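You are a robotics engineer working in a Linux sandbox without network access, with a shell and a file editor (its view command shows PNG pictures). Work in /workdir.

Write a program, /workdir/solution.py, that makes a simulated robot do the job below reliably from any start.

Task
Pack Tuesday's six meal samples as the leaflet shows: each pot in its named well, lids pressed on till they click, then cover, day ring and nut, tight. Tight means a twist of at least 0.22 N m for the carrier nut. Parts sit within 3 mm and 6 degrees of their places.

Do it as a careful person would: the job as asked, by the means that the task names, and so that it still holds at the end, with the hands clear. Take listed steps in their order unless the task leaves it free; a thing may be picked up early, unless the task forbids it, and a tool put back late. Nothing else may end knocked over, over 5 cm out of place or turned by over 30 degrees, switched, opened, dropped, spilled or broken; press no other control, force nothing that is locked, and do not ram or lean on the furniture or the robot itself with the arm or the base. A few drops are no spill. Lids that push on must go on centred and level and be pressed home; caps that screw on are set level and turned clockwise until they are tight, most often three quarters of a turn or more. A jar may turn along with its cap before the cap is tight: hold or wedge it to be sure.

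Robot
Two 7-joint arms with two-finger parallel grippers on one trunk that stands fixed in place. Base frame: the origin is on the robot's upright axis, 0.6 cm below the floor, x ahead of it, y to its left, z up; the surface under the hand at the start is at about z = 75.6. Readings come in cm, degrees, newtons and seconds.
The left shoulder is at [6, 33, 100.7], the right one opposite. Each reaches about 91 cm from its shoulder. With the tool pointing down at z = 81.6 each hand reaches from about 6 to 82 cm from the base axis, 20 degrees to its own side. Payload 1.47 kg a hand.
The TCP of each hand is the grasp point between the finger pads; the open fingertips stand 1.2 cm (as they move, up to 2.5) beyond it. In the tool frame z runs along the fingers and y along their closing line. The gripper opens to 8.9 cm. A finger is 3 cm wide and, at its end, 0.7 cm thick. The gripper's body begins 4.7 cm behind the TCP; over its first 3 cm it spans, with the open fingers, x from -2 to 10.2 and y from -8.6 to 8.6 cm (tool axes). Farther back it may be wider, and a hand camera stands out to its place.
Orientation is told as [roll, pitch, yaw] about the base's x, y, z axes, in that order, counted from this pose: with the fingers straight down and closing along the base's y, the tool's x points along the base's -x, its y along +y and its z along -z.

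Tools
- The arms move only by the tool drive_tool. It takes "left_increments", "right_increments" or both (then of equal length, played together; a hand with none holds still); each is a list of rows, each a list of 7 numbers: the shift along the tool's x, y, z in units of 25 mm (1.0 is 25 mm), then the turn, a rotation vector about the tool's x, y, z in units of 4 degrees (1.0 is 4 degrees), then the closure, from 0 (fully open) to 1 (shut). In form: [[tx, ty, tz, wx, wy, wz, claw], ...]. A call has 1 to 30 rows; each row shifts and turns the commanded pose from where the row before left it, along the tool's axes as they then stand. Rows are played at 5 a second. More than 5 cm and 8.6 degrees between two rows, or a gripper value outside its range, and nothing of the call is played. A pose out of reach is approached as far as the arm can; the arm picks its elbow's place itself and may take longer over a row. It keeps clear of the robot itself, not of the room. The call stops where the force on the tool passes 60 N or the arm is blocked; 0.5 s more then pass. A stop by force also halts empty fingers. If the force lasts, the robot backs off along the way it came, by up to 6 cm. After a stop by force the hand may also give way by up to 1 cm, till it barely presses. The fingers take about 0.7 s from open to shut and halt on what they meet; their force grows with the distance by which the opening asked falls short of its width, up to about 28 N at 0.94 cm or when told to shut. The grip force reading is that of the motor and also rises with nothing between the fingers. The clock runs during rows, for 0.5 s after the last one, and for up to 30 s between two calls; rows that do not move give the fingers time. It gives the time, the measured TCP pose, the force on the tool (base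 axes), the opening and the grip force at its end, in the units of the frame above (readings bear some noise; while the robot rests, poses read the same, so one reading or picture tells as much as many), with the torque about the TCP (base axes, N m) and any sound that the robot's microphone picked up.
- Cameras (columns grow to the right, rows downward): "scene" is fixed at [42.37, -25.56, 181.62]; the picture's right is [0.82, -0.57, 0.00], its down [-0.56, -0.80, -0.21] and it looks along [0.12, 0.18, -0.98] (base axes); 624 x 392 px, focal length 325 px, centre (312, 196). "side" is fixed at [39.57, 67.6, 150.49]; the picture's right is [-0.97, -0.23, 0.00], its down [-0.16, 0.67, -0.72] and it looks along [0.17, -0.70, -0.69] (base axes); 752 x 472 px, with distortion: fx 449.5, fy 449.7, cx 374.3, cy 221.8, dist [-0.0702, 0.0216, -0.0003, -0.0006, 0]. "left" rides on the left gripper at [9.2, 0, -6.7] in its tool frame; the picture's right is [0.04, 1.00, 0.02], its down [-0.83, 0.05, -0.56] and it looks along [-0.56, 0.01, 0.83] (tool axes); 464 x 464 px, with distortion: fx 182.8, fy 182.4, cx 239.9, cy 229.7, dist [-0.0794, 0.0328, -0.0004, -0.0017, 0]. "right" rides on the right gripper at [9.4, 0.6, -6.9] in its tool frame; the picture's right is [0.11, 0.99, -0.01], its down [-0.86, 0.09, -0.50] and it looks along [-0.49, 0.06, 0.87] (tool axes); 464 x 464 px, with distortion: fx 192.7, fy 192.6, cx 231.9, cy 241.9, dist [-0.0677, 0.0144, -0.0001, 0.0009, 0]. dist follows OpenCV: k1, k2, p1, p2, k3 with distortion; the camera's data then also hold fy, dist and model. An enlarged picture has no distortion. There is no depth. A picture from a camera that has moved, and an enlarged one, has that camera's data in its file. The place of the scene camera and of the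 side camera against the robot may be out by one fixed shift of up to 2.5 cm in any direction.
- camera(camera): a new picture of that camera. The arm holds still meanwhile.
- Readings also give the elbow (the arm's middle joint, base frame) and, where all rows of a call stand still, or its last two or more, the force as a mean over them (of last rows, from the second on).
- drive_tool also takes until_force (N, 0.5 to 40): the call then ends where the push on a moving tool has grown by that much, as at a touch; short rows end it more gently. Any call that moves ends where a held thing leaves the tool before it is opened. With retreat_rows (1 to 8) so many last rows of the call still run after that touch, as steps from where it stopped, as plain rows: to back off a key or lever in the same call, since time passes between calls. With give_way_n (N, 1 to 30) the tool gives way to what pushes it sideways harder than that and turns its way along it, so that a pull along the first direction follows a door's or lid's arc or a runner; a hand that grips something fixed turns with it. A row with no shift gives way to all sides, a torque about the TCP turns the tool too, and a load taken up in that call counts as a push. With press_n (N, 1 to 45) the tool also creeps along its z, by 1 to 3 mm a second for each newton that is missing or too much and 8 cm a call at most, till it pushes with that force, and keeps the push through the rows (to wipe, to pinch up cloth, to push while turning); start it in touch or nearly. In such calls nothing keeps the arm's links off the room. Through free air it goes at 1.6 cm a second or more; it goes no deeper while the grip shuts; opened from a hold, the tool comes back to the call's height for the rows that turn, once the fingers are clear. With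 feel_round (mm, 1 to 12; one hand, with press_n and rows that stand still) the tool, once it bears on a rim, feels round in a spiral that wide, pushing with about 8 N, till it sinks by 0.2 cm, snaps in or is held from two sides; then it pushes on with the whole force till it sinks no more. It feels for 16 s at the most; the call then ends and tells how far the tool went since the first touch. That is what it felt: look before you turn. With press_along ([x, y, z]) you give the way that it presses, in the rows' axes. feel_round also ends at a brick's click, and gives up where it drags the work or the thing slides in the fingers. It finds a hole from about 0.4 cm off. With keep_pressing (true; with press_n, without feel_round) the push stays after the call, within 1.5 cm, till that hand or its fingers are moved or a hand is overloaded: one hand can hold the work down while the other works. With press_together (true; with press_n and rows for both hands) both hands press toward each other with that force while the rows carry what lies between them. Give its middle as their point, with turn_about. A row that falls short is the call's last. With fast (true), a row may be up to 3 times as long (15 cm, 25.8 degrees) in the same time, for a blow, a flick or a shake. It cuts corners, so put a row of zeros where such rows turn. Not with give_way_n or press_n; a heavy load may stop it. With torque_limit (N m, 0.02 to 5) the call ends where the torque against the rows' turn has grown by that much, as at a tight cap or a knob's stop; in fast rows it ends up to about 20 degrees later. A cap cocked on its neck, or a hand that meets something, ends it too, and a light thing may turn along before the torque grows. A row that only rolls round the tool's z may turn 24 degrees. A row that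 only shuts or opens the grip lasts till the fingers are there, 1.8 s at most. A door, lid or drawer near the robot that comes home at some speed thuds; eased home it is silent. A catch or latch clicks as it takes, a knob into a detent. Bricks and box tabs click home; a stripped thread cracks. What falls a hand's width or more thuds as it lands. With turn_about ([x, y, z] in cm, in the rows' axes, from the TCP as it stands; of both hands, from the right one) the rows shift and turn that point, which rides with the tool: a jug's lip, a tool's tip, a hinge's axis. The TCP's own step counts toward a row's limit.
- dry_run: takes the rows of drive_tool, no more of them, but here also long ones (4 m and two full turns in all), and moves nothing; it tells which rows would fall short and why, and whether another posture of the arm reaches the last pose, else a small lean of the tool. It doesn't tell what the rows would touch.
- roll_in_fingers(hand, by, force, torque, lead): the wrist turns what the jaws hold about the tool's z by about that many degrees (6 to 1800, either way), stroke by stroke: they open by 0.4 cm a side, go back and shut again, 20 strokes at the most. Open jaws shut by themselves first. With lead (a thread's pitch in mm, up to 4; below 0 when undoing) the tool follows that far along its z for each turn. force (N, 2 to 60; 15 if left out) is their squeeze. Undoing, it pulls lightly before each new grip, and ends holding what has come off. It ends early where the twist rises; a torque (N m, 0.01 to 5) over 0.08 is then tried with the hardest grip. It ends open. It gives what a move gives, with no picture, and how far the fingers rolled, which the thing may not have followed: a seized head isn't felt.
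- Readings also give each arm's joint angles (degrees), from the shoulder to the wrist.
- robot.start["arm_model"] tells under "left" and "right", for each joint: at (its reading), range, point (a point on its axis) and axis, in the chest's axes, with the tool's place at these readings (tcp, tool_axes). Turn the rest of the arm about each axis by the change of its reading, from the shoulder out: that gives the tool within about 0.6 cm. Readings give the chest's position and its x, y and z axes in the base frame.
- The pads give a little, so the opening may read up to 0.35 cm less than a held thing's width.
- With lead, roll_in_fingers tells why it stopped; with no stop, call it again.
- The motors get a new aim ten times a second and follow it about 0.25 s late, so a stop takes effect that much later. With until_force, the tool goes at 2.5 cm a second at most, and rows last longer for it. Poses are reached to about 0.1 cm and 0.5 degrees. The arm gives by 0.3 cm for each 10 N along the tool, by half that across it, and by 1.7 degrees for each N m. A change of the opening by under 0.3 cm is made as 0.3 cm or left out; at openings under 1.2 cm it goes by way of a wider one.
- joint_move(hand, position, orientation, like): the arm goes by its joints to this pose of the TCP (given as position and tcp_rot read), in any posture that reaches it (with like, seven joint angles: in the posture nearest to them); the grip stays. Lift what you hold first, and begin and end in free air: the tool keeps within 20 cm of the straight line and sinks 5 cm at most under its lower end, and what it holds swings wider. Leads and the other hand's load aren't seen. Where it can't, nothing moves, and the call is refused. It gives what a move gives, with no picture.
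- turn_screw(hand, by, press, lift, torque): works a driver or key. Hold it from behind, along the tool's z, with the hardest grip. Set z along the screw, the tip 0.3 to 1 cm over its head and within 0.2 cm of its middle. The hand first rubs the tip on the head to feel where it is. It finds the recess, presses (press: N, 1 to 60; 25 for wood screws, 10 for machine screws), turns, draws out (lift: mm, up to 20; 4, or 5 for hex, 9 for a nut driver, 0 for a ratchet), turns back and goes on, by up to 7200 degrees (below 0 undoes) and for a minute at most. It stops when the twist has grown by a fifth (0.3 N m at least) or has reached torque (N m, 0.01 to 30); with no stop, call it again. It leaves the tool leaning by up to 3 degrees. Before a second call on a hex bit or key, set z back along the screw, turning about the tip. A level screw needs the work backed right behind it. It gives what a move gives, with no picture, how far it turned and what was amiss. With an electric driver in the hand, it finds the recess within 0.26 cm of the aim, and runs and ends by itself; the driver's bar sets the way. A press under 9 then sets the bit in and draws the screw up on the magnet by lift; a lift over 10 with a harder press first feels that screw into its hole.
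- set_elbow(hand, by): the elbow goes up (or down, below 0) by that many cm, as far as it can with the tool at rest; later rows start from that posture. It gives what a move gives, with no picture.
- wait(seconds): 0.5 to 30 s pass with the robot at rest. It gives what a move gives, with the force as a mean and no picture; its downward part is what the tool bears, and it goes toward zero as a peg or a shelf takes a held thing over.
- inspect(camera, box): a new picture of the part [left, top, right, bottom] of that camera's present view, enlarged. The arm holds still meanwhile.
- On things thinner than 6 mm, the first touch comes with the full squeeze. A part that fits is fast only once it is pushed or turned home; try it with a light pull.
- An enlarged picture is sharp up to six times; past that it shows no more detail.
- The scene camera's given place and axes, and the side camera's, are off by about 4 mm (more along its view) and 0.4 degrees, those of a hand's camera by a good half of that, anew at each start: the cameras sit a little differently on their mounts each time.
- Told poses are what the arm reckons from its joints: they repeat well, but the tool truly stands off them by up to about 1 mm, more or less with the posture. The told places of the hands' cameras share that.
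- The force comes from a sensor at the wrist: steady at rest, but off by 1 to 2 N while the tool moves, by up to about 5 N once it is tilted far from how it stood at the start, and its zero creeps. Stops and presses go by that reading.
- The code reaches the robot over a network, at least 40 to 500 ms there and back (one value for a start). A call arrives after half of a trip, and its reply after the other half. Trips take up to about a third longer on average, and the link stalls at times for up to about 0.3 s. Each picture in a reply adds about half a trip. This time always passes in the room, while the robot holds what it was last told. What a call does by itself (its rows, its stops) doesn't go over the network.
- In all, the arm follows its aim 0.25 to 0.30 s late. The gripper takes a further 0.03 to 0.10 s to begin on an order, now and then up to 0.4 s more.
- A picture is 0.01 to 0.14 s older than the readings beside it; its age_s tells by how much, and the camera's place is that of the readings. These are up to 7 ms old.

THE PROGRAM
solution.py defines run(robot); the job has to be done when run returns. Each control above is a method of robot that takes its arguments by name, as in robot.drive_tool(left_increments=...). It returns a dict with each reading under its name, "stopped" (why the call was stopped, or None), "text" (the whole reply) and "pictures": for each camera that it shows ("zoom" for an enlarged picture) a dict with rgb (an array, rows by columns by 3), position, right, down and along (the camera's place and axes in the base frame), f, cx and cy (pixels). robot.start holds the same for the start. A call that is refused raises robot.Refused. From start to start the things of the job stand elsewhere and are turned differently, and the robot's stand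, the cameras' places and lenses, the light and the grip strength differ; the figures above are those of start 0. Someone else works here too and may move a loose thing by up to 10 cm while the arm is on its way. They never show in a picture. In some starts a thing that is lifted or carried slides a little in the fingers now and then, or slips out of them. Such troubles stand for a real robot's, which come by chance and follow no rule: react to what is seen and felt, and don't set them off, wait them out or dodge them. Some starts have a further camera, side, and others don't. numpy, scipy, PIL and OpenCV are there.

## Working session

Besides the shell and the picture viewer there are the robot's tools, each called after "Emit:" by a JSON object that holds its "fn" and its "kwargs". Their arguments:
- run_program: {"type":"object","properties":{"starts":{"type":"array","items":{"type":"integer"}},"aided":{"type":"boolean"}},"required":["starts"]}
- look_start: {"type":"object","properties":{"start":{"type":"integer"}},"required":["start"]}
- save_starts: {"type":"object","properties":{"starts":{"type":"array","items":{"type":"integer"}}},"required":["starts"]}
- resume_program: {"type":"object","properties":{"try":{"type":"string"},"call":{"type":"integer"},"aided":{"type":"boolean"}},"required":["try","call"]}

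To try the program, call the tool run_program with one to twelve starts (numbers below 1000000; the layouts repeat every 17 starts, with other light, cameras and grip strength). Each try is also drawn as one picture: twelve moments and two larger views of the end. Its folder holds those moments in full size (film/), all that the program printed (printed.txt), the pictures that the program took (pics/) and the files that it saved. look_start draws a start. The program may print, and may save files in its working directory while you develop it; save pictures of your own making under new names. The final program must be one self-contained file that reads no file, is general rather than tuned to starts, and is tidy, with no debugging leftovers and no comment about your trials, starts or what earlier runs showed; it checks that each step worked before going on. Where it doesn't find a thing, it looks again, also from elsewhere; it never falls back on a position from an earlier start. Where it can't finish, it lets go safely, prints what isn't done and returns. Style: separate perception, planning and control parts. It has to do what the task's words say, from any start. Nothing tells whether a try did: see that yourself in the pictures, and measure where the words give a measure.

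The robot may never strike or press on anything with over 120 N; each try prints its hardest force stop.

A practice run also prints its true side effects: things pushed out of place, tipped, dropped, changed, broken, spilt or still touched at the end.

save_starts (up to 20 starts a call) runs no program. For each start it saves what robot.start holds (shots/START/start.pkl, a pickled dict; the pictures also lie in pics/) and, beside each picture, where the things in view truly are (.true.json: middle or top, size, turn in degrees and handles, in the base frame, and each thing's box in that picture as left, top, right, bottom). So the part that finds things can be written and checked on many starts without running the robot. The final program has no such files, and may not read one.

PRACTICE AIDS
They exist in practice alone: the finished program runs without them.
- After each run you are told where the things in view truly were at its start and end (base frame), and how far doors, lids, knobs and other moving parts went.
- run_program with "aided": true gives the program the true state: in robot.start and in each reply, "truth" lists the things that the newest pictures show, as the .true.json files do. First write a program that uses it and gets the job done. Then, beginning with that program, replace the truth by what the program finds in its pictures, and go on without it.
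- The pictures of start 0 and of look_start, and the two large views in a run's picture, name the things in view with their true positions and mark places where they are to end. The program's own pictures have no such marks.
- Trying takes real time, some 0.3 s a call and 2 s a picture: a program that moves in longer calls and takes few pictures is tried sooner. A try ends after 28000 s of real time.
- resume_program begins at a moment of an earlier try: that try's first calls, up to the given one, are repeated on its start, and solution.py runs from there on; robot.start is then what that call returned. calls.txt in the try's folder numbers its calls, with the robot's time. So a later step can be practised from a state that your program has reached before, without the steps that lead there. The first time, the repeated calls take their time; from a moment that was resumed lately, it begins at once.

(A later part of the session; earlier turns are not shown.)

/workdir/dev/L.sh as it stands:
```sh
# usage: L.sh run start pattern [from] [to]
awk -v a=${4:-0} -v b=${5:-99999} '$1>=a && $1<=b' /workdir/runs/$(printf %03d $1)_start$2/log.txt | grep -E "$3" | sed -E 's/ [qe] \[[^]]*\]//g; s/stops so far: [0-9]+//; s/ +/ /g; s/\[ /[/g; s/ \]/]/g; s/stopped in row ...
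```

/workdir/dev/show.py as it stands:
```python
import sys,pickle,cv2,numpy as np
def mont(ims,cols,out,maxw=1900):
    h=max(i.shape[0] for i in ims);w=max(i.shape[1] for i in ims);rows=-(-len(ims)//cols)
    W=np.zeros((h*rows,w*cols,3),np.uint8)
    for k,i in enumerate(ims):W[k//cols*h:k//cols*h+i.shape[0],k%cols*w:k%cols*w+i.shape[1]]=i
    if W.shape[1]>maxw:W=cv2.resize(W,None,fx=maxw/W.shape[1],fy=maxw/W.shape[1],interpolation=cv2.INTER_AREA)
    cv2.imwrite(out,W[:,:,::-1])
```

```bash
cd /workdir && cat src/8_job.py
```

```text
# ======================================================================================
# The job
# ======================================================================================

@dataclass(frozen=True)
class Step:
    """A part's way into the carrier; heights are nominal and count from the top of the plate."""
    name: str
    part: str
    pot: str      # the pot whose well it goes to, or "" for the post
    entry: float  # the height of its underside at which it begins to fit in
    seat: float   # and that at which it comes to rest by itself

    def goal(self, scene):
        carrier = scene.carrier
        foot = carrier.well(self.pot) if self.pot else carrier.centre
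        return Part(self.part, kind_of(self.part), carrier.scale, foot + self.seat * carrier.scale * UP)


STEPS = (*(Step(pot, pot, pot, Carrier.WELL_HEIGHT, 0.0) for pot in POTS),
         *(Step(lid_step(pot), "lid", pot, 5.9, 4.88) for pot in POTS),
         Step("cover", "cover", "", Carrier.ROD_TOP, Carrier.SHOULDER),
         Step("day ring", "Tuesday ring", "", Carrier.ROD_TOP, 8.37),
         Step("nut", "nut", "", Carrier.ROD_TOP, 10.3))
SPARE_PARTS = ("Monday ring", "Wednesday ring")
WORK_AREA = np.array([55.0, 5.0, 76.8])  # about where the carrier is sought at first
LID_HOME, LID_FORCE, LID_PEAKS = 4.7, 28.0, (35, 41, 47, 52)
NUT_HOME, NUT_PITCH, HOLDING_FORCE = 9.67, 0.125, 12.0
NUT_TWISTS = (0.38, 0.33, 0.28)  # N m; the lesser ones serve where the pads slip first
ATTEMPTS = (70, 70, 130, 30, 190, 100, 250)  # the wrists' favoured spin in each attempt at a step


class Packer:
    """Does the job with both hands, and keeps its belief about the scene up to date."""

    def __init__(self, robot):
        self.robot = robot
        self.hands = [Hand(robot, "left"), Hand(robot, "right")]
        self.arms = [hand.arm for hand in self.hands]
        self.scene = None
        self.calibrated = self.surveyed = False
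        self.nut_twist = None  # N m, once the nut is tight

    def hand_of(self, arm):
        return self.hands[self.arms.index(arm)]

    def other(self, hand):
        return self.hands[1 - self.hands.index(hand)]

    # ---- moving about ----

    def go(self, hand, pose):
        """Takes the hand to a pose in free air, clear of the scene and of the other hand."""
        carrier, other = self.scene.carrier, self.other(hand)
        if hand.held is None:
            later = hand_outline(hand.opening)
        else:
            later = hand_outline(hand.width, hand.held.moved(-0.8 * hand.held.grip_depth * hand.pose.axes[2]))
        outline = np.vstack([hand_outline(hand.width, hand.held), later])
        solids = [*self.scene.obstacles(), *hand_space(other.pose, other.width)]
        over_pots = carrier.table + 6.5 * carrier.scale + 1.6
        hand.travel(hand.arm.route(hand.pose, pose, outline, solids, over_pots))

    def rest(self, hand):
        if not hand.at_rest:
            self.go(hand, hand.arm.rest)
            if abs(hand.joints[2]) > 30:
                hand.take_rest_posture()

    def go_alone(self, hand, pose):
        self.rest(self.other(hand))
        self.go(hand, pose)

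    def dip(self, hand, pose):
        """Feels its way straight down to a pose beside the post; gives the way back up."""
        rise = max(self.scene.carrier.on_post(Carrier.ROD_TOP)[2] + 4.0 - pose.position[2], 0.0)
        self.go_alone(hand, pose.raised(rise))
        if not hand.feel(pose, 5.0, 0.2):
            hand.shift(rise * UP)
            raise Setback(f"the {hand.side} hand met something above the carrier")
        return rise * UP

    def viewpoint(self, hand, target, spin, tilt, distance):
        """A pose in free air to look at the target from; each new attempt looks from another side."""
        outline, solids = hand_outline(FULL_OPENING), [*self.scene.obstacles(), hand.arm.other_at_rest]
        spin += abs(hand.arm.favoured_spin - ATTEMPTS[0]) / 4
        poses = [hand.viewpoint(target, spin, tilt, distance).moved(np.array([-back, 0, back / 2]))
                 for back in range(0, 16, 2)]
        return poses[clearances(poses, outline, solids, 2.5).argmax()]

    def view(self, hand, target, radius, spin, tilt, distance):
        """Takes the hand's camera to a viewpoint and looks at the target."""
        hand.opening = FULL_OPENING
        self.go_alone(hand, self.viewpoint(hand, target, spin, tilt, distance))
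        return hand.look(target, radius)

    def view_wells(self, hand, spin):
        """A close view of the empty carrier."""
        centre = self.scene.carrier.centre
        hand.opening = FULL_OPENING
        way_up = self.dip(hand, self.viewpoint(hand, centre, spin, 0, 16))
        view = hand.look(centre, 11)
        hand.shift(way_up)
        return view

    # ---- finding things ----

    def first_sight(self):
        """A rough place of the carrier, from whichever camera shows it."""
        def pictures():
            yield from (hand.lens for hand in self.hands)
            yield self.robot.camera(camera="scene")["pictures"]["scene"]
            for across, hand in itertools.product((10, 28), self.hands):
                hand.travel([hand.arm.pose_at(np.array([42, across * hand.arm.sign, 112.0]), 35)])
                picture = self.robot.camera(camera=hand.side)["pictures"][hand.side]
                hand.travel([hand.arm.rest])
                yield picture

        for picture in pictures():
            if carrier := sight_carrier(View(picture), WORK_AREA, 34):
                return carrier
        raise Setback("no camera shows the carrier")

    def circle_carrier(self, hand):
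        """Three views of the empty carrier from different sides, and what they make of it."""
        views, sightings = [], []
        for radius, spin, tilt, distance in ((20, 100, 0, 38), (13, 160, -10, 27), (12.5, 35, 22, 28)):
            middle = self.scene.carrier.centre
            views.append(self.view(hand, middle, radius, spin, tilt, distance))
            sightings.append(sight_carrier(views[-1], middle, radius + 5))
            if sightings[-1] is None:
                raise Setback(f"the {hand.side} camera doesn't show the carrier")
            self.scene.carrier = sightings[0]
        self.scene.carrier = triangulate_carrier(views, sightings)
        return views

    def touch_plate(self, hand):
        """The height of the carrier's plate, felt on the floor of a well."""
        carrier = self.scene.carrier
        poses = [fingertips_at(hand.arm, well, spin, np.zeros(3))
                 for well in carrier.wells() for spin in range(20, 341, 10)]
        cost, pose = best_pose(hand.arm, poses, hand_outline(0.0) + [0, 0, 0, 1.0],
                               [self.scene.cart.shelf(), *carrier.post()], 5.0)
        if cost == np.inf:
            raise Setback("no well is in reach")
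        hand.set_fingers(0.0)
        way_up = self.dip(hand, pose.raised(3.0))
        if not hand.touch(pose.raised(-2.5)):
            raise Setback("the fingers didn't meet the carrier's plate")
        height = hand.pose.position[2] - tip_length(0.0)
        hand.shift(way_up + 3.0 * UP)
        return height

    def calibrate(self):
        """Measures the empty carrier and, by it, how each hand's camera sits on its mount."""
        for hand in self.hands:
            hand.take_rest_posture()
        carrier = self.first_sight()
        self.scene = Scene(carrier, Cart(carrier.on_post(-Carrier.PLATE_HEIGHT) - [24, 0, 0], 0.0))
        height, all_views, carriers = None, [], []
        for hand in sorted(self.hands, key=lambda hand: level_distance(hand.arm.shoulder, carrier.centre)):
            views = self.circle_carrier(hand)
            height = height or self.touch_plate(hand)
            self.scene.carrier = at_height(self.scene.carrier, views[0], height)
            views += [self.view_wells(hand, spin) for spin in (40, 120)]
            self.scene.carrier, fit = calibrate_camera(views, self.scene.carrier)
            carriers.append(self.scene.carrier)
            if (fit.support < 0.78 or np.abs(fit.values[-6:]).max() > 1.2
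                    or level_distance(carriers[0].centre, carriers[-1].centre) > 0.6):
                raise Setback("the views of the carrier don't agree")
            hand.mount_error = fit.values[-6:]
            all_views += [view.corrected(hand.mount_error) for view in views]
        carrier = replace(carriers[-1], scale=np.mean([carrier.scale for carrier in carriers]))
        self.scene.carrier = replace(carrier, names=name_wells(all_views, carrier))
        self.calibrated = True

    def survey(self):
        """Finds the carrier, the trays and every standing part anew; gives its views of the cart."""
        hands = sorted(self.hands, key=lambda hand: hand.at_rest)
        views = []
        for hand, spin in itertools.product(hands, (80, 140)):
            views.append(self.view(hand, self.scene.carrier.centre, 22, spin, 0, 40))
            if found := find_assembly(views[-1], replace(self.scene, loose=[])):
                self.scene = replace(found, loose=self.scene.loose)
                break
        else:
            raise Setback("the carrier isn't to be seen")

        carrier, trays, fronts, backs = self.scene.carrier, [], [], []
        for hand in hands:
            def beside(x, y, z=0.0):
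                return carrier.on_post(-Carrier.PLATE_HEIGHT) + [x, y * hand.arm.sign, z]

            backs.append(self.view(hand, beside(15, 17, 9), 18, 25, 35, 38))
            fronts.append(self.view(hand, beside(-14, 10), 22, 80, 0, 36))
            above = [self.view(hand, beside(-1, 26), 25, spin, 0, 41) for spin in (135, 45)]
            score, tray = find_tray([*above, fronts[-1]], beside(0, 26), carrier.scale)
            trays += [tray] if score > 0.35 else []
            views += above
        cart = find_cart(fronts, backs, carrier, trays)
        self.scene = replace(self.scene, cart=cart, trays=trays, loose=[])
        wanted = [step.part for step in STEPS if step.name not in self.scene.packed]
        views += fronts + backs
        find_parts(views, self.scene, [*wanted, *SPARE_PARTS])
        self.surveyed = True
        return views

    def track_carrier(self, view, blockers=()):
        """Brings the belief about the carrier in line with a close view.

        Gives the small upward shift with which this view shows everything.
        """
        scene, fit = fit_assembly([view], self.scene, 0.6, blockers)
        if fit.support < CLEAR_ASSEMBLY:
            raise Setback("the carrier isn't where it was")
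        self.scene = scene
        return fit.values[2] * UP

    # ---- handling parts ----

    def pick(self, hand, transfer):
        """Looks at the part from just above it, grips it and lifts it; tells whether it is right side up."""
        part, rise = transfer.part, hover_height(transfer.part)
        hand.opening = min(part.grip_width + 2 * FINGER_GAP, FULL_OPENING)
        self.go_alone(hand, transfer.pick.raised(rise))
        view = hand.look([part.base, part.top], part.radius + 1.0)
        cores = [solid.shrunk(0.2) for solid in self.scene.things([part])]
        seen, fit = find_loose(view, part, cores)
        if fit.support < CLEAR_FIT or level_distance(seen.middle, part.middle) > 0.8:
            raise Setback(f"the {part.name} isn't where it was")
        grasp = transfer.pick.moved(seen.base - part.base, seen.axes @ part.axes.T, part.base)
        if not (hand.feel(grasp.raised(rise - 1.5)) and hand.feel(grasp, 5.0, 0.25)):
            raise Setback(f"the fingers met something on their way down to the {part.name}")
        hand.grip(seen)
        self.scene.loose.remove(part)
        hand.shift(rise * UP)
        return not lies_upside_down(view, seen, cores)

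    def check_grasp(self, hand, view):
        """Measures how the held part sits in the fingers now."""
        seen, fit = find_held(view, hand.load, hand.pose.axes)
        if fit.support < CLEAR_FIT:
            raise Setback(f"the {seen.name} doesn't sit in the fingers as it did")
        hand.held = hand.pose.to_tool(seen)
        return seen

    def lower(self, hand, goal, depth):
        """Lowers the held part onto its goal till it touches, slowly over the last `depth` cm."""
        pose = aligned(hand.pose, hand.held, goal)
        if hand.feel(pose.raised(depth + 0.6), 6.0):
            hand.feel(pose.raised(-0.25), 6.0, 0.25, by=pose.raised(depth + 0.3))

    def ease_in(self, hand, goal, depth):
        """Feels for the way in, if the held part has caught; tells whether it is far enough in to let go."""
        enough = max(0.35, depth - 1.2)
        if enough <= hand.height_over(goal) < depth + 0.45:
            hand.feel(hand.pose.raised(-hand.height_over(goal) - 0.25), 7.0, 0.2)
        if enough <= hand.height_over(goal) < depth + 0.45:
            hand.feel_round()
        return hand.height_over(goal) < enough

    def release(self, hand):
        """Takes the push off the held part, lets it go and rises clear of it."""
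        part = hand.load
        if hand.force[2] > 3:
            hand.shift(0.06 * (hand.force[2] - 1.5) * UP)
        hand.let_go()
        hand.shift(hover_height(part) * UP)

    def set_down(self, hand, goal, place):
        """Stands the held part on a free place."""
        self.go(hand, place.raised(3.0))
        self.check_grasp(hand, hand.look([hand.load.base, hand.load.top], goal.radius + 1.0))
        self.lower(hand, goal, 0.2)
        if hand.height_over(goal) > 0.8:
            raise Setback(f"something lies where the {goal.name} was to be set down")
        self.release(hand)
        self.scene.loose.append(goal)

    def turn_over(self, giver):
        """Rights a part that is held upside down: the other hand takes it from below and sets it down."""
        taker = self.other(giver)
        self.go(giver, plan_handover(self.scene, giver.arm, giver.held))
        part = self.check_grasp(giver, giver.look(giver.load.rims()[:, :3])).turned_over()
        grasp, away = crossing_grasp(part, giver.pose), (hover_height(part) + 3.0) * part.axis
        goal, place = plan_set_down(self.scene, taker.arm, grasp, grasp.to_tool(part))
        opening = taker.opening = part.grip_width + 4 * FINGER_GAP
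        self.go(taker, grasp.moved(away))
        try:
            if not taker.feel(grasp, 5.0, 0.3):
                raise Setback(f"the fingers met something on their way to the held {part.name}")
            taker.grip(part)
        except Setback:
            taker.set_fingers(opening)
            taker.shift(away)
            raise
        giver.set_fingers(opening)
        giver.shift(-away)
        self.rest(giver)
        self.set_down(taker, goal, place)

    def insert(self, hand, step, place, rise):
        """Puts the held part into the carrier, looking at both just before."""
        depth = (step.entry - step.seat) * self.scene.carrier.scale
        self.go(hand, place.raised(rise))
        for _ in range(3):
            goal = step.goal(self.scene)
            view = hand.look([hand.load.top, goal.base + 5 * hand.facing], goal.radius + 2.5)
            self.track_carrier(view, self.check_grasp(hand, view).solids())
            self.lower(hand, step.goal(self.scene), depth)
            if self.ease_in(hand, goal, depth):
                self.release(hand)
                return
            hand.shift((rise - hand.height_over(goal) + 0.4) * UP)
        raise Setback(f"the {step.part} doesn't go into its seat")

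    def check_seat(self, hand, step):
        """Tells whether the part is at its seat; it counts as packed only if it sits right."""
        goal = step.goal(self.scene)
        view = hand.look([goal.top, goal.base + 5 * hand.facing], goal.radius + 3.0)
        offset = self.track_carrier(view, goal.solids())
        goal = step.goal(self.scene)
        cores = [solid.shrunk(0.2) for solid in self.scene.things()]
        _, seated_fit = find_seated(view, goal.moved(offset), cores)
        askew, askew_fit = fit_part([view], goal.moved(offset), UNSETTLED, 0.8, cores)
        if seated_fit.support > max(CLEAR_FIT, askew_fit.support - 0.12):
            self.scene.packed[step.name] = goal
        elif askew_fit.support > CLEAR_FIT:
            self.scene.loose.append(askew)
        return max(seated_fit.support, askew_fit.support) > CLEAR_FIT

    def look_at_seat(self, step):
        """Goes to see whether the step's part is at its seat."""
        goal = step.goal(self.scene)
        if not (transfer := plan_direct(self.scene, self.arms, goal, goal, hover_height(goal))):
            return False
        hand = self.hand_of(transfer.arm)
        hand.opening = FULL_OPENING
        self.go_alone(hand, transfer.place.raised(hover_height(goal) + 4))
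        return self.check_seat(hand, step)

    def seek_missing(self, step, views):
        """A part that doesn't stand on the cart may have been left in its seat, or have fallen."""
        needed = sum(later.part == step.part and later.name not in self.scene.packed for later in STEPS)
        found = [part for part in self.scene.loose if part.name == step.part]
        doubtful = [part for part in found if part.clarity < SURE_SIGHT]
        if step.name in self.scene.packed or len(found) - len(doubtful) >= needed:
            return
        sure = [part for part in self.scene.loose if part not in doubtful]
        if self.look_at_seat(step):
            self.scene.loose = [part for part in self.scene.loose if part not in doubtful]
        elif fallen := find_fallen(views, replace(self.scene, loose=sure), step.part):
            apart = [part for part in doubtful if level_distance(part.middle, fallen.middle) > part.radius]
            self.scene.loose = [*sure, fallen, *apart[:needed - 1]]

    def bring(self, step):
        """One carry towards the step's seat."""
        goal = step.goal(self.scene)
        parts = sorted((part for part in self.scene.loose if part.name == step.part),
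                       key=lambda part: level_distance(part.base, goal.base))
        if not parts:
            raise Setback(f"the {step.part} isn't to be seen")
        rise = (step.entry - step.seat) * goal.scale + max(2.0, goal.grip_depth + 0.3)
        transfer = plan_transfer(self.scene, self.arms, parts, goal, rise)
        hand = self.hand_of(transfer.arm)
        if not self.pick(hand, transfer):
            self.turn_over(hand)
        elif transfer.goal is goal:
            self.insert(hand, step, transfer.place, rise)
            if not self.check_seat(hand, step):
                raise Setback(f"the {step.part} isn't at its seat")
        else:
            self.set_down(hand, transfer.goal, transfer.place)

    def draw_carrier_near(self):
        """Slides the carrier by its post, if it has been pushed to where the hands can't work on it."""
        carrier, shift = self.scene.carrier, plan_carrier_shift(self.scene)
        knob = Part("post", "nut", carrier.scale, carrier.on_post(NUT_HOME))
        if shift is None or not (transfer := plan_direct(self.scene, self.arms, knob, knob, 3.5)):
            return
        hand = self.hand_of(transfer.arm)
        opening = hand.opening = knob.grip_width + 2 * FINGER_GAP
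        self.go_alone(hand, transfer.pick.raised(3.5))
        self.track_carrier(hand.look(knob.base, 9.0))
        if not hand.feel(transfer.pick.moved(self.scene.carrier.centre - carrier.centre)):
            raise Setback("the fingers met something on their way down to the post")
        hand.set_fingers(0.0)
        start = hand.pose.position
        hand.feel(hand.pose.moved(shift), 15.0, 0.3)
        self.scene = self.scene.with_carrier_moved((hand.pose.position - start) * LEVEL, 0.0)
        hand.set_fingers(opening)
        hand.shift(3.5 * UP)
        self.track_carrier(hand.look(knob.base + shift, 9.0))

    def lids_home(self):
        """Whether as many lids have clicked as are on the pots."""
        lids = sum(part.kind == "lid" for part in self.scene.packed.values())
        return sum(hand.clicks for hand in self.hands) >= lids

    def press_lid(self, step):
        """Pushes on the lid's middle, harder and harder, until it clicks."""
        lid = self.scene.packed[step.name]
        hands = sorted(self.hands, key=lambda hand: level_distance(hand.pose.position, lid.base))
        arm, pose = plan_press(self.scene, [hand.arm for hand in hands], lid.top, hands[0].pose)
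        hand = self.hand_of(arm)
        hand.opening = 0.0
        self.go_alone(hand, pose.raised(1.8))
        hand.set_fingers(0.0)
        self.track_carrier(hand.look(lid.top + 5 * hand.facing, 7.0))
        if not hand.touch(pose.raised(-1.1)):
            raise Setback(f"the fingers didn't meet the {step.name}")
        hand.press(LID_FORCE, LID_PEAKS, self.lids_home)
        if not self.lids_home():
            del self.scene.packed[step.name]
            raise Setback(f"the {step.name} didn't click")
        lid = self.scene.packed[step.name]
        self.scene.packed[step.name] = lid.moved((LID_HOME - step.seat) * lid.scale * UP)

    def hold_carrier(self, hand, pose):
        """Bears down on the carrier's plate, so that the carrier can't turn along with the nut."""
        if hand.feel(pose.raised(0.5)):
            hand.touch(pose.raised(-1.0))
        if np.linalg.norm(hand.pose.position - pose.position) > 0.85:
            raise Setback("the fingers didn't come to rest on the carrier's plate")
        hand.push_down(HOLDING_FORCE)

    def tighten_nut(self):
        """Screws the nut down with one hand while the other holds the carrier."""
        nut = self.scene.packed["nut"]
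        opening = nut.grip_width + 1.4
        position = grasp_pose(nut, 0, 0, 0.55).position
        plan = plan_screwing(self.scene, self.arms, position, opening)
        turner, holder = self.hand_of(plan.turner), self.hand_of(plan.holder)
        above = plan.turner.pose_at(position, np.mean(plan.spins)).raised(3.5)

        def nut_shift():
            self.sight_nut(turner)
            return self.scene.packed["nut"].base - nut.base

        turner.opening, holder.opening = opening, 0.0
        self.go_alone(turner, above)
        if self.nut_twist is None:
            self.go(holder, plan.hold.moved(nut_shift() * LEVEL - 7 * plan.hold.axes[:, 2]))
            self.hold_carrier(holder, plan.hold.moved(nut_shift() * LEVEL))
            start = plan.turner.pose_at(position + nut_shift(), plan.spins[0])
            turner.travel([start.raised(3.0)])
            if not (turner.feel(start.raised(1.8)) and turner.feel(start, 5.0, 0.25)):
                raise Setback("the fingers met something on their way down to the nut")
            self.nut_twist = self.screw(turner, holder, abs(plan.spins[1] - plan.spins[0]), opening)
            turner.shift(3.5 * UP)
            turner.travel([above])
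            holder.back_off(8.0)
            self.rest(holder)
        gap = self.sight_nut(turner)
        if gap > 0.3 or self.nut_twist is None:
            self.nut_twist = None
            raise Setback(f"the nut isn't tight; it stands {gap:.1f} cm above the day ring")

    def sight_nut(self, hand):
        """Finds the nut on its thread from above, and gives its gap to the day ring."""
        view = hand.look(self.scene.packed["nut"].base, 9.0)
        offset = self.track_carrier(view, hand_solids(self.other(hand).pose, self.other(hand).width))
        nut, fit = find_seated(view, self.scene.packed["nut"])
        if fit.support < CLEAR_FIT:
            del self.scene.packed["nut"]
            raise Setback("the nut isn't on the post")
        self.scene.packed["nut"] = nut
        return (nut.base - offset - self.scene.carrier.on_post(NUT_HOME))[2]

    def screw(self, turner, holder, sweep, opening):
        """Runs the nut down stroke by stroke, then tightens it; gives the twist that it took, or None."""
        lead = -NUT_PITCH * self.scene.carrier.scale * sweep / 360 * UP
        first_spin, lowest = turner.arm.spin(turner.pose), turner.pose.position[2] - 0.7
        for _ in range(int(9 * 360 / sweep)):
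            turner.set_fingers(0.0)
            yielding = 0.01 * turner.force * LEVEL
            free = turner.roll(sweep, 8.0, yielding + lead * (turner.pose.position[2] > lowest),
                               torque_limit=0.09)
            yielding = 0.01 * turner.force * LEVEL
            turner.set_fingers(opening)
            turner.roll(-abs(turner.arm.spin(turner.pose) - first_spin), 8.0, yielding)
            if not free:
                break
        holder.push_down(HOLDING_FORCE)  # a stop takes the push off both hands
        for wanted in NUT_TWISTS:
            reached = turner.twist(wanted, 39)
            turner.set_fingers(opening)
            if reached >= wanted:
                return reached
            turner.roll(-abs(turner.arm.spin(turner.pose) - first_spin), 8.0)
        return None

    # ---- the order of things ----

    def do(self, step):
        """Takes one step, from whatever state an earlier attempt has left."""
        if not self.surveyed:
            self.make_safe()
            if not self.calibrated:
                self.calibrate()
            self.seek_missing(step, self.survey())
            self.draw_carrier_near()
        for _ in range(5):
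            if step.name not in self.scene.packed:
                self.bring(step)
        if step.name not in self.scene.packed:
            raise Setback(f"the {step.part} doesn't stay in its seat")
        if step.part == "lid":
            self.press_lid(step)
        if step.part == "nut":
            self.tighten_nut()
        if not self.lids_home():
            raise Setback("a lid has come loose")

    def make_safe(self):
        """Empties the hands and draws them back from what they touch."""
        for hand in self.hands:
            if hand.held is not None:
                try:
                    self.set_down(hand, *plan_set_down(self.scene, hand.arm, hand.pose, hand.held))
                except Setback as setback:
                    print(f"Setback in setting down: {setback}.")
            if hand.held is not None:
                level = aligned(hand.pose, hand.held, hand.load.upright_at(hand.load.base))
                hand.feel(level.raised(self.scene.carrier.table - level.position[2]), by=level)
            if hand.width > hand.opening + 0.3:
                hand.let_go()
            if self.scene and hand.pose.position[2] < self.scene.carrier.table + 15:
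                hand.back_off(4.0)

    def attempt(self, action, *arguments):
        """Tries an action, looking at everything anew after each setback; tells whether it worked."""
        for spin in ATTEMPTS:
            for arm in self.arms:
                arm.favoured_spin = spin
            try:
                action(*arguments)
                return True
            except (Setback, self.robot.Refused, ValueError) as setback:  # a fit with no data: ValueError
                print(f"Setback: {setback}.")
                self.surveyed = False
        return False

    def withdraw(self):
        self.make_safe()
        for hand in self.hands if self.scene else ():
            self.rest(hand)

    def pack(self, steps):
        """Takes the steps in their order, and gives those that are left undone."""
        undone = list(steps)
        while undone and self.attempt(self.do, undone[0]):
            undone.pop(0)
        self.attempt(self.withdraw)
        return undone


def run(robot):
    packer = Packer(robot)
    if undone := packer.pack(STEPS):
        print("Not done: " + ", ".join(step.name for step in undone))
    else:
        print(f"All is packed, every lid clicked and the nut took {packer.nut_twist:.2f} N m.")
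```

```bash
cd /workdir && cat src/4_plan.py
```

```text
# ======================================================================================
# Planning
# ======================================================================================

FINGERS_DOWN = np.diag([-1.0, 1.0, -1.0])
FULL_OPENING = 8.9
FINGER_HALF_WIDTH = 1.6


def tool_axes(yaw, tilt=0.0):
    """The tool turned about the vertical, its fingers tilted away from its camera."""
    return Rotation.from_euler("yz", [-tilt, yaw], degrees=True).as_matrix() @ FINGERS_DOWN


def swing(start, end):
    """The least turn that takes one direction to another, as a rotation vector."""
    return unit(np.cross(start, end)) * angle_between(start, end)


def tip_length(opening):
    """How far the fingertips stand beyond the TCP; the fingers swing on links."""
    return np.sqrt(5.5 ** 2 - (opening / 2 - 0.9) ** 2) - 3.02


@dataclass
class Pose:
    """The place of a TCP; the tool's axes are the columns of `axes`."""
    position: np.ndarray
    axes: np.ndarray

    def moved(self, shift, turn=np.eye(3), pivot=np.zeros(3)):
        return Pose(turn @ (self.position - pivot) + pivot + shift, turn @ self.axes)

    def raised(self, height):
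        return self.moved(UP * height)

    def to_base(self, part):
        return part.moved(self.position, self.axes)

    def to_tool(self, part):
        return part.moved(-self.position, self.axes.T, self.position)


def hand_outline(opening, held=None):
    """Points on the hand and on what it holds, in tool axes, each with its margin."""
    tip, half = tip_length(opening), opening / 2
    across = np.linspace(-FINGER_HALF_WIDTH, FINGER_HALF_WIDTH, 5)
    points = []
    for back, thick in ((0.0, 0.7), (0.9, 1.2), (1.9, 1.3), (3.0, 1.35), (4.0, 1.5)):
        points.append(grid(across, (-half - thick, -half, half, half + thick), [tip - back], [0.0]))
    knuckle = np.array([np.interp(opening, (0, 5, FULL_OPENING), track)
                        for track in ((5.4, 7.3, 8.6), (-3.4, -4.6, -6.7))])
    for y, z in [*np.linspace((half + 1.5, tip - 4.0), knuckle, 6)[1:], knuckle - [1, 2]]:
        points.append(grid((-0.5, 0.5), (-y, y), [z], [0.35]))
    body = [grid(np.linspace(-2, 2, 4), np.linspace(-4.8, 4.8, 8), [-4.6], [0.6]),
            grid((-2.3, 0, 2.3), (-4.8, 0, 4.8), [-6.3], [0.6]),
            grid((-5.8, -2.5, 0.5, 3.5), (-5, 0, 5), (-8, -10, -12), [0.4])]
    camera = [grid((8, 10, 11.8), (-1.6, 0, 1.6), (-6.2, -8, -10), [0.5]), grid((6, 8), [0], [-11], [1.5])]
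    wrist = [np.column_stack([5.2 * heading(np.arange(8) * 45.0) - UP * back, np.full(8, 0.5)])
             for back in (14.5, 17, 20, 24, 28)]
    points += body + camera + wrist
    if held is not None:
        rims = [(radius * held.scale * share, height * held.scale, ALL)
                for radius, *ends in held.shape.stack for height in ends
                for share in np.arange(1, 0, -1.5 / radius)]
        surface = rim_samples(held.base, held.axes, rims, int(6 * held.radius))[:, :3]
        points.append(np.column_stack([surface, np.zeros(len(surface))]))
    return np.vstack(points)


def hand_solids(pose, opening):
    """The fingers and the gripper's body, roughly."""
    back, tip = -pose.axes[:, 2], tip_length(opening)
    solids = [Cylinder(pose.position + 4.4 * back, back, 4.2, 24.0)]
    for side in (-1, 1):
        for x in (-0.9, 0.0, 0.9):
            base = pose.position + pose.axes @ [x, side * (opening / 2 + 0.75), tip + 0.1]
            solids.append(Cylinder(base, back, 0.85, 7.0))
        base = pose.position + pose.axes @ [0, side * (opening / 2 + 2.0), tip - 4.0]
        solids.append(Cylinder(base, back, 1.9, 6.0))
    return solids


def hand_space(pose, opening):
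    """The room that the other hand leaves to this one and to its camera."""
    camera = Cylinder(pose.position + pose.axes @ [3.0, 0.0, -8.5], pose.axes[:, 0], 3.0, 9.0)
    return [solid.shrunk(-1.0) for solid in (*hand_solids(pose, opening), camera)]


def lowest(pose, outline):
    """The height of the outline's lowest point."""
    return (outline[:, :3] @ pose.axes[2]).min() + pose.position[2]


def clearances(poses, outline, solids, enough=3.0):
    """For each pose, the least gap between the outline and the solids, up to `enough`."""
    points = np.stack([outline[:, :3] @ pose.axes.T + pose.position for pose in poses])
    middle = points.mean((0, 1))
    extent = np.linalg.norm(points - middle, axis=2).max() + enough + outline[:, 3].max()
    gaps = np.full(len(poses), enough)
    for solid in solids:
        if solid.distance(middle) < extent:
            gaps = np.minimum(gaps, (solid.distance(points) - outline[:, 3]).min(1))
    return gaps


class Arm:
    """What an arm can reach, and the ways on which it goes."""
    TOOL_LENGTH, WRIST_OFFSET, STRETCH, FOLD = 24.7, 7.6, 63.0, 17.0
    SPIN_MARGIN = 18.0

    def __init__(self, side):
        self.side = side
        self.sign = 1 if side == "left" else -1
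        self.shoulder = np.array([6.0, 33.0 * self.sign, 100.7])
        self.rest = Pose(np.array([33.0, 50.0 * self.sign, 100.0]), tool_axes(85 * self.sign))
        self.favoured_spin = 70.0
        self.other_at_rest = Cylinder(np.array([32.0, -46.0 * self.sign, 60.0]), UP, 11.0, 80.0)

    def spin(self, pose):
        """How far the wrist is turned, from 0 to 360; both ends lie just past its stops."""
        upright = rotation(swing(pose.axes[:, 2], -UP)) @ pose.axes
        return self.sign * (bearing(-upright[:, 0]) - bearing(pose.position - self.shoulder)) % 360

    def pose_at(self, position, spin, lean=np.zeros(3)):
        yaw = bearing(position - self.shoulder) + self.sign * spin
        return Pose(position, rotation(lean) @ tool_axes(yaw))

    def spare_reach(self, pose):
        """About how many cm the pose lies within the arm's limits."""
        along = pose.axes[:, 2]
        wrist = pose.position - self.TOOL_LENGTH * along - self.shoulder
        span = np.hypot(np.linalg.norm(np.cross(wrist, along)) - self.WRIST_OFFSET, wrist @ along)
        turn = 180 - self.SPIN_MARGIN - abs(self.spin(pose) - 180)
        return min(self.STRETCH - span, span - self.FOLD, turn / 3)

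    def between(self, start, end, step, turn):
        """Poses along the straight way to `end`, on which the wrist keeps off its stops."""
        a, b = (np.r_[pose.position, self.spin(pose), swing(-UP, pose.axes[:, 2])]
                for pose in (start, end))
        sweep = np.degrees(level_distance(a, b) / min(
            level_distance(place, self.shoulder) for place in (a, (a + b) / 2, b)))
        angle = abs(b[3] - a[3]) + np.linalg.norm(b[4:] - a[4:]) + sweep
        count = int(max(np.linalg.norm(b[:3] - a[:3]) / step, angle / turn)) + 1
        return [self.pose_at(c[:3], c[3], c[4:]) for c in np.linspace(a, b, count + 1)[1:]]

    def route(self, start, end, outline, solids, floor):
        """Waypoints of a short clear way: up, across with the outline above `floor`, and down."""
        def length(way):
            return sum(np.linalg.norm(b.position - a.position) for a, b in itertools.pairwise(way))

        ways = []
        for height, back_start, back_end, back_middle in itertools.product(
                floor + np.array([0, 2.5, 6.5, 10, 16]), (0, 4, 9), (0, 4, 9), (0, 12)):
            a, b = (pose.moved(np.array([-back, 0, max(height - lowest(pose, outline), 0)]))
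                    for pose, back in ((start, back_start), (end, back_end)))
            way = [start, a, b, end]
            if back_middle:
                across = self.between(a, b, 10.0, 30.0)
                way.insert(2, across[(len(across) - 1) // 2].moved(np.array([-back_middle, 0, 0])))
            ways.append(way)

        ends = clearances([start, end], outline, solids) - 0.15
        reach = min(0.0, self.spare_reach(start), self.spare_reach(end)) - 0.7
        least, best = min(0.7, *ends) - 0.2, (-np.inf, None)
        for way in sorted(ways, key=length):
            spare = np.inf
            for a, b in itertools.pairwise(way):
                wanted = min(1.5, ends[0] if a is start else np.inf, ends[1] if b is end else np.inf)
                poses = self.between(a, b, 1.5, 10.0)
                gap = clearances(poses, outline, solids).min()
                within = min(map(self.spare_reach, poses[::-4])) - reach
                spare = min(spare, gap - wanted, within) if gap > least and within > -0.8 else -np.inf
                if spare <= best[0]:
                    break
            if spare > best[0]:
                best = (spare, way[1:])
            if spare >= 0:
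                break
        if best[1] is None:
            raise Setback(f"the {self.side} hand has no clear way")
        return best[1]


FINGER_GAP = 0.4  # on each side of a part, when the fingers come down round it or let it go
LEAST_GAP = 0.1
GRASP_TILTS = (0, 10, -10, 20, -20, 28, -28, 34, 40, -45, -55)


@dataclass
class Transfer:
    """One hand's carrying of a part to a goal."""
    cost: float
    arm: Arm
    part: Part
    goal: Part
    pick: Pose
    place: Pose


def grasp_pose(part, yaw, tilt, tips):
    """A grasp across the part's axis, with the fingers' lowest corner `tips` above its underside."""
    edge = 0.8 * np.clip(tilt / 20, -1, 1)  # where the part's axis crosses the fingers' ends
    height = tips * part.scale + (FINGER_HALF_WIDTH - abs(edge)) * abs(np.sin(np.radians(tilt)))
    axes = rotation(swing(UP, part.axis)) @ tool_axes(yaw, tilt)
    return Pose(part.base + height * part.axis - axes @ [edge, 0, tip_length(part.grip_width)], axes)


def best_pose(arm, poses, outline, solids, rise):
    """The pose with most room and reach, also on the way down to it from `rise` above, and its cost."""
    spare = np.array([min(arm.spare_reach(pose), arm.spare_reach(pose.raised(rise))) for pose in poses])
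    poses, spare = [pose for pose, left in zip(poses, spare) if left > 0], spare[spare > 0]
    if not poses:
        return np.inf, None
    gaps = np.min([clearances([pose.raised(height) for pose in poses], outline, solids, 1.0)
                   for height in (0, rise)], 0)
    costs = (2 * (1.0 - gaps) ** 2 + 0.1 * np.maximum(4 - spare, 0)
             + np.abs([arm.spin(pose) - arm.favoured_spin for pose in poses]) / 250)
    costs[gaps < LEAST_GAP] = np.inf
    return costs.min(), poses[costs.argmin()]


def plan_direct(scene, arms, part, goal, rise):
    """The best way for one hand to carry the part to its goal, or None."""
    outline, solids = hand_outline(part.grip_width + 2 * FINGER_GAP), scene.obstacles([part])
    options = [(abs(tilt) / 60 + (tilt / 25) ** 2 + 0.5 * rank ** 2, tilt, tips)
               for tilt in GRASP_TILTS for rank, tips in enumerate(part.shape.tips)
               if tips + abs(tilt) / 75 < part.height / part.scale - 0.5]
    best = None
    for (cost, tilt, tips), arm in itertools.product(sorted(options), arms):
        ends = []
        for place, height in ((goal, rise), (part, hover_height(part))):
            if cost < (best.cost if best else np.inf):
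                floor = scene.floor_under(place.middle)[2]
                poses = [grasp_pose(place, yaw, tilt, tips) for yaw in np.arange(0, 360, 6.0)]
                poses = [pose for pose in poses if lowest(pose, outline) > floor + 0.3]
                extra, pose = best_pose(arm, poses, outline, [*solids, arm.other_at_rest], height)
                cost += extra
                ends.append(pose)
        if cost < (best.cost if best else np.inf):
            best = Transfer(cost, arm, part, goal, pick=ends[1], place=ends[0])
    return best


def hover_height(part):
    """How far above its grasp a hand stops to look at a part."""
    return part.grip_depth + 2.0


def free_places(scene, arms, part):
    """Level places where the part can stand clear of all else, those that both hands reach first."""
    cart, solids = scene.cart, scene.obstacles([part])[1:]
    offsets = grid(np.arange(part.radius + 2, 30, 1.5), np.arange(-36, 37, 1.5), [0.0])
    places = cart.front + offsets @ rotation(cart.yaw * UP).T
    room = np.min([solid.distance(places + UP) for solid in solids], 0) - part.radius
    stretch = np.max([level_distance(places, arm.shoulder) for arm in arms], 0)
    costs = np.maximum(stretch, 62) - 3 * np.minimum(room, 3) + 0.1 * level_distance(places, part.base)
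    chosen = []
    for index in np.argsort(costs):
        if room[index] > 1.0 and all(level_distance(places[index], other) > 3 for other in chosen):
            chosen.append(places[index])
            yield part.upright_at(scene.floor_under(places[index]))


def plan_transfer(scene, arms, parts, goal, rise):
    """The next carry towards the goal: straight there, or to where the other hand can take over."""
    options = []
    for part in parts:
        if direct := plan_direct(scene, arms, part, goal, rise):
            options.append(direct)
            if direct.cost < 1:
                break
    if options:
        return min(options, key=lambda option: option.cost)
    for part in parts:
        for stop in itertools.islice(free_places(scene, arms, part), 12):
            later = replace(scene, loose=[other for other in scene.loose if other is not part])
            if plan_direct(later, arms, stop, goal, rise):
                if first := plan_direct(scene, arms, part, stop, hover_height(part)):
                    return first
    raise Setback(f"no hand can bring the {goal.name} to its place")


def aligned(pose, held, goal):
    """The pose nearest to this one in which the held part is at its goal."""
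    part = pose.to_base(held)
    return pose.moved(goal.base - part.base, rotation(swing(part.axis, goal.axis)), part.base)


def plan_set_down(scene, arm, pose, held):
    """A free place for a part that is in the hand already, and the pose there."""
    outline = hand_outline(held.grip_width + 2 * FINGER_GAP)
    solids = [*scene.obstacles(), arm.other_at_rest]
    for goal in itertools.islice(free_places(scene, [arm], pose.to_base(held)), 20):
        poses = [aligned(pose, held, goal).moved(0, rotation(turn * UP), goal.base)
                 for turn in range(0, 360, 15)]
        cost, place = best_pose(arm, poses, outline, solids, 3.0)
        if cost < np.inf:
            return goal, place
    raise Setback(f"there is no free place for the {held.name}")


def plan_handover(scene, giver, held):
    """The pose in which a hand holds out its part to the other, level and high above the cart."""
    place = np.array([scene.cart.front[0] + 11.0, 0.0, scene.carrier.table + 22.5])
    lean = -90 * giver.sign * heading(0)
    goal = held.upright_at(place).moved(0, rotation(lean), place)
    return aligned(Pose(place, rotation(lean) @ tool_axes(180)), held, goal)


def crossing_grasp(part, other):
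    """A grasp along the part's axis, square to the fingers of the hand that is at the other pose."""
    poses = [grasp_pose(part, yaw, 0, part.shape.tips[0]) for yaw in range(0, 360, 2)]
    upward = other.axes[:, 1] * np.sign(other.axes[2, 1])
    return max(poses, key=lambda pose: pose.axes[:, 0] @ upward)


def plan_carrier_shift(scene):
    """A short free slide for a carrier that stands too far off or too near the shelf; or None."""
    carrier, cart = scene.carrier, scene.cart

    def excess(centre):
        return np.maximum((centre - cart.front) @ heading(cart.yaw) - 24.0, centre[..., 0] - 67.5)

    shifts = grid(np.arange(-4.5, 0.1, 0.5), np.arange(-3, 3.1, 0.25), [0.0])
    shifts = shifts[np.linalg.norm(shifts, axis=1) < 4.6]
    way = carrier.on_post(-0.5) + shifts * np.linspace(0.25, 1, 4)[:, None, None]
    solids = [side for tray in scene.trays for side in tray.rim()]
    solids += scene.part_solids(scene.packed.values())
    room = np.min([solid.distance(way).min(0) for solid in [cart.shelf(), *solids]], 0)
    costs = (3 * np.maximum(excess(carrier.centre + shifts) + 2.5, 0) + np.linalg.norm(shifts, axis=1)
             + 30 * np.maximum(Carrier.PLATE_RADIUS * carrier.scale + 0.2 - room, 0))
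    shift = shifts[costs.argmin()]
    return shift if excess(carrier.centre) > 0 and shift[0] < -1 else None


def fingertips_at(arm, point, spin, lean):
    """The pose with the lowest edge of the shut fingers at this point."""
    pose = arm.pose_at(point, spin, lean)
    tips = grid((-FINGER_HALF_WIDTH, FINGER_HALF_WIDTH), (-0.7, 0.7), [tip_length(0)]) @ pose.axes.T
    return pose.moved(-tips[tips[:, 2] < tips[:, 2].min() + 0.05].mean(0))


def plan_press(scene, arms, point, present):
    """An arm and a pose to push on a point from above; the first arm stands at `present`."""
    outline, solids = hand_outline(0.0), [scene.cart.shelf(), *scene.carrier.post()]
    for lean, arm in itertools.product((0, 8, 16, 24, 32), arms):
        leaning = lean * heading(bearing(point - arm.shoulder) - 90)
        spins = sorted(range(20, 341, 10), key=lambda spin: abs(spin - arms[0].spin(present)))
        for pose in (fingertips_at(arm, point, spin, leaning) for spin in spins):
            if arm.spare_reach(pose.raised(2)) > 1.5 and clearances([pose], outline, solids) > 1.0:
                return arm, pose
    raise Setback("no hand can press there")


@dataclass
class Screwing:
    """One hand turns the nut between two spins of its wrist; the other holds the carrier."""
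    turner: Arm
    spins: tuple  # where a clockwise stroke begins and where it ends
    holder: Arm
    hold: Pose


def holding_poses(scene, arm):
    """Poses in which the shut fingers, coming from outside, bear on the plate between two wells."""
    carrier, outline, solids = scene.carrier, hand_outline(0.0), scene.obstacles()
    for gap, lean, facing in itertools.product(range(6), (26, 33), (90, 180, 270)):
        outward = carrier.yaw + 30 + 60 * gap
        point = carrier.centre + (Carrier.PLATE_RADIUS * carrier.scale - 0.55) * heading(outward)
        spin = arm.sign * (outward + facing - bearing(point - arm.shoulder)) % 360
        pose = fingertips_at(arm, point, spin, lean * heading(outward + 90))
        way = [pose.raised(0.5).moved(-back * pose.axes[:, 2]) for back in (0, 1.5, 3, 5, 7)]
        room = min(clearances(way, outline, solids, 0.5).min(),
                   clearances(way, outline, [scene.cart.shelf()]).min() - 2)
        if room > -0.1 and min(map(arm.spare_reach, way)) > 0.5:
            yield room, pose


def plan_screwing(scene, arms, position, opening):
    """Shares out the work for a nut that is gripped with the TCP at this position."""
    spins, outline, options = np.arange(20, 341, 10), hand_outline(opening), []
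    for turner, holder in itertools.permutations(arms):
        turning = [turner.pose_at(position, spin) for spin in spins]
        reach = turner.spare_reach(turning[9])
        for room, hold in holding_poses(scene, holder):
            apart = angle_between(*heading(bearing(np.array([hold.position, turner.shoulder]) - position)))
            solids = [scene.cart.shelf(), *(solid.shrunk(-0.8) for solid in hand_space(hold, 0.0))]
            labels, count = ndimage.label(clearances(turning, outline, solids) > 0.8)
            for label in range(1, count + 1):
                first, last = spins[labels == label][[0, -1]]
                ends = (first, min(last, first + 200))[::-turner.sign]
                merit = (min(last - first, 150) + 10 * min(reach, 5) + min(apart, 100) + 100 * room
                         - abs(holder.spin(hold) - holder.favoured_spin) / 8)
                if last - first >= 40 and reach > -1 and apart > 50:
                    options.append((merit, Screwing(turner, ends, holder, hold)))
    if not options:
        raise Setback("the hands can't both get at the carrier to tighten the nut")
    return max(options, key=lambda option: option[0])[1]
```

```bash
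cd /workdir && for s in "19 100 165" "20 120 185" "23 120 180"; do set -- $s; echo "=== $1"; W=200 bash dev/L.sh 43 $1 '!!|TRUE|FALLEN|PLAN' $2 $3 | head -40; done
```

```text
=== 19
110 274 TRUE peas sample pot [41.5, -8.3, 78.5] tilt 89
113 290 FALLEN peas pot (array([41.66, -8.58, 78.35]), 84, 0.69)
113 290 !! Setback: no hand can bring the peas pot to its place.
134 356 TRUE peas sample pot [41.5, -8.3, 78.5] tilt 89
136 367 FALLEN peas pot (array([41.65, -8.55, 78.37]), 84, 0.72)
136 367 !! Setback: no hand can bring the peas pot to its place.
157 436 TRUE peas sample pot [41.5, -8.3, 78.5] tilt 89
159 449 FALLEN peas pot (array([41.51, -8.41, 78.45]), 90, 0.7)
159 449 !! Setback: no hand can bring the peas pot to its place.
=== 20
134 321 TRUE soup sample pot [56.8, 17.9, 77.2] tilt 89
136 332 FALLEN soup pot (array([56.89, 17.92, 77.19]), 91, 0.7)
136 332 !! Setback: no hand can bring the soup pot to its place.
155 396 TRUE soup sample pot [56.8, 17.9, 77.2] tilt 89
157 407 FALLEN soup pot (array([56.9 , 17.95, 77.15]), 91, 0.72)
157 407 !! Setback: no hand can bring the soup pot to its place.
177 475 TRUE soup sample pot [56.8, 17.9, 77.2] tilt 89
179 486 FALLEN soup pot (array([56.88, 17.9 , 77.3]), 90, 0.71)
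179 486 !! Setback: no hand can bring the soup pot to its place.
=== 23
120 305 TRUE stew sample pot [53.3, -21.8, 78.1] tilt 89
124 325 FALLEN stew pot None
124 325 !! Setback: the stew pot isn't to be seen.
143 389 TRUE stew sample pot [53.3, -21.8, 78.1] tilt 89
146 405 FALLEN stew pot None
146 405 !! Setback: the stew pot isn't to be seen.
165 471 TRUE stew sample pot [53.3, -21.8, 78.1] tilt 89
167 483 FALLEN stew pot (array([48.41, -2.21, 80.02]), 20, 0.64)
167 483 PLAN stew pot left cost 0.3 tilt 20 spins 190 267 [49.36 -2.55 77.2] [62.3 4.56 76.33] True
173 534 !! Setback: the stew pot isn't where it was.
```

```bash
cd /workdir && ls runs/043_start19 | head -40; ls runs/043_start19/film | head -20; cat dev/lib.py; cat dev/build.sh
```

```text
024_cal.pkl
039_cal.pkl
041_asm.jpg
041_asm.pkl
058_survey.pkl
058_truth.pkl
060_loose.jpg
060_loose.pkl
065_state.pkl
069_asm.jpg
069_asm.pkl
086_survey.pkl
086_truth.pkl
089_asm.jpg
089_asm.pkl
089_check_seat_free.jpg
089_check_seat_free.pkl
089_find_seated.jpg
089_find_seated.pkl
089_state.pkl
093_asm.jpg
093_asm.pkl
110_survey.pkl
110_truth.pkl
113_asm.jpg
113_asm.pkl
113_check_seat_free.jpg
113_check_seat_free.pkl
113_find_seated.jpg
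113_find_seated.pkl
113_state.pkl
117_asm.jpg
117_asm.pkl
134_survey.pkl
134_truth.pkl
136_asm.jpg
136_asm.pkl
136_check_seat_free.jpg
136_check_seat_free.pkl
136_find_seated.jpg
00_0s.png
01_46s.png
02_106s.png
03_155s.png
04_253s.png
05_398s.png
06_662s.png
07_950s.png
08_1205s.png
09_1410s.png
10_1736s.png
11_1939s.png
import glob,pickle,json,os,sys,time
for _f in sorted(glob.glob('/workdir/src/[0-9]_*.py')): exec(compile(open(_f).read(),_f,'exec'),globals())
sys.path.insert(0,"/workdir/dev")
from show import mont
np.set_printoptions(suppress=True,precision=2,linewidth=200)
def overlay(v,samples,blockers=(),im=None,z=1,col=(0,255,255)):
    if im is None: im=cv2.resize(v.picture['rgb'],None,fx=z,fy=z,interpolation=cv2.INTER_CUBIC)
    for u in v.project(samples[visible_rims(v,samples,blockers),:3]): cv2.circle(im,(int(u[0]*z),int(u[1]*z)),1,col,-1)
    return im
def load9(s):
    d=pickle.load(open(f'/workdir/runs/009_start{s}/data.pkl','rb'));T=d['start']['truth'];ct=[t for t in T if t['name']=='sample carrier'][0]
    c=Carrier(**d['cal']['left'][0]);c.centre[2]=ct['foot_top_z'][0]+1.22*c.scale;V={};R=[]
    for side in('left','right'):
        mk=lambda tag,e:[View(x['pic'],e,hand_solids(Pose(x['p'],x['R']),x['w'])) for x in d['D'] if x['tag']==tag and x['side']==side]
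        c,f=fit_carrier(mk('carrier',np.zeros(6)),c,[1,1,.01,3,.04],.8,mount_spread=[.25]*6);R.append((c,f))
        for tag in('carrier','tray','shelf'):V[tag,side]=mk(tag,f.values[5:])
    return c,V,T,R
S9=[17,18,19,20,21,22,24,26,27,28,29,30]
def revive(o):
    if isinstance(o,(list,tuple)):return type(o)(map(revive,o))
    if isinstance(o,dict):
        d={k:revive(v) for k,v in o.items() if k!='_cls'}
        if '_cls' not in o:return d
        x=object.__new__(globals()[o['_cls']]);x.__dict__.update(d)
        if o['_cls']=='View':x.blurred={}
        return x
    return o
def undump(f):return revive(pickle.load(open(f,'rb')))
def loadpic(f):
    d=json.load(open(f.replace('.png','.json')));d={k:(np.array(v) if isinstance(v,list) else v) for k,v in d.items()}
    d['rgb']=cv2.imread(f)[:,:,::-1].copy();return d
cd /workdir; cat src/[0-9]_*.py > solution.py; for f in "$@"; do cat dev/$f.py >> solution.py; done; python -m pyflakes solution.py 2>/dev/null | grep -v redefinition; python -c "import ast;ast.parse(open('solution.py').read())"
```

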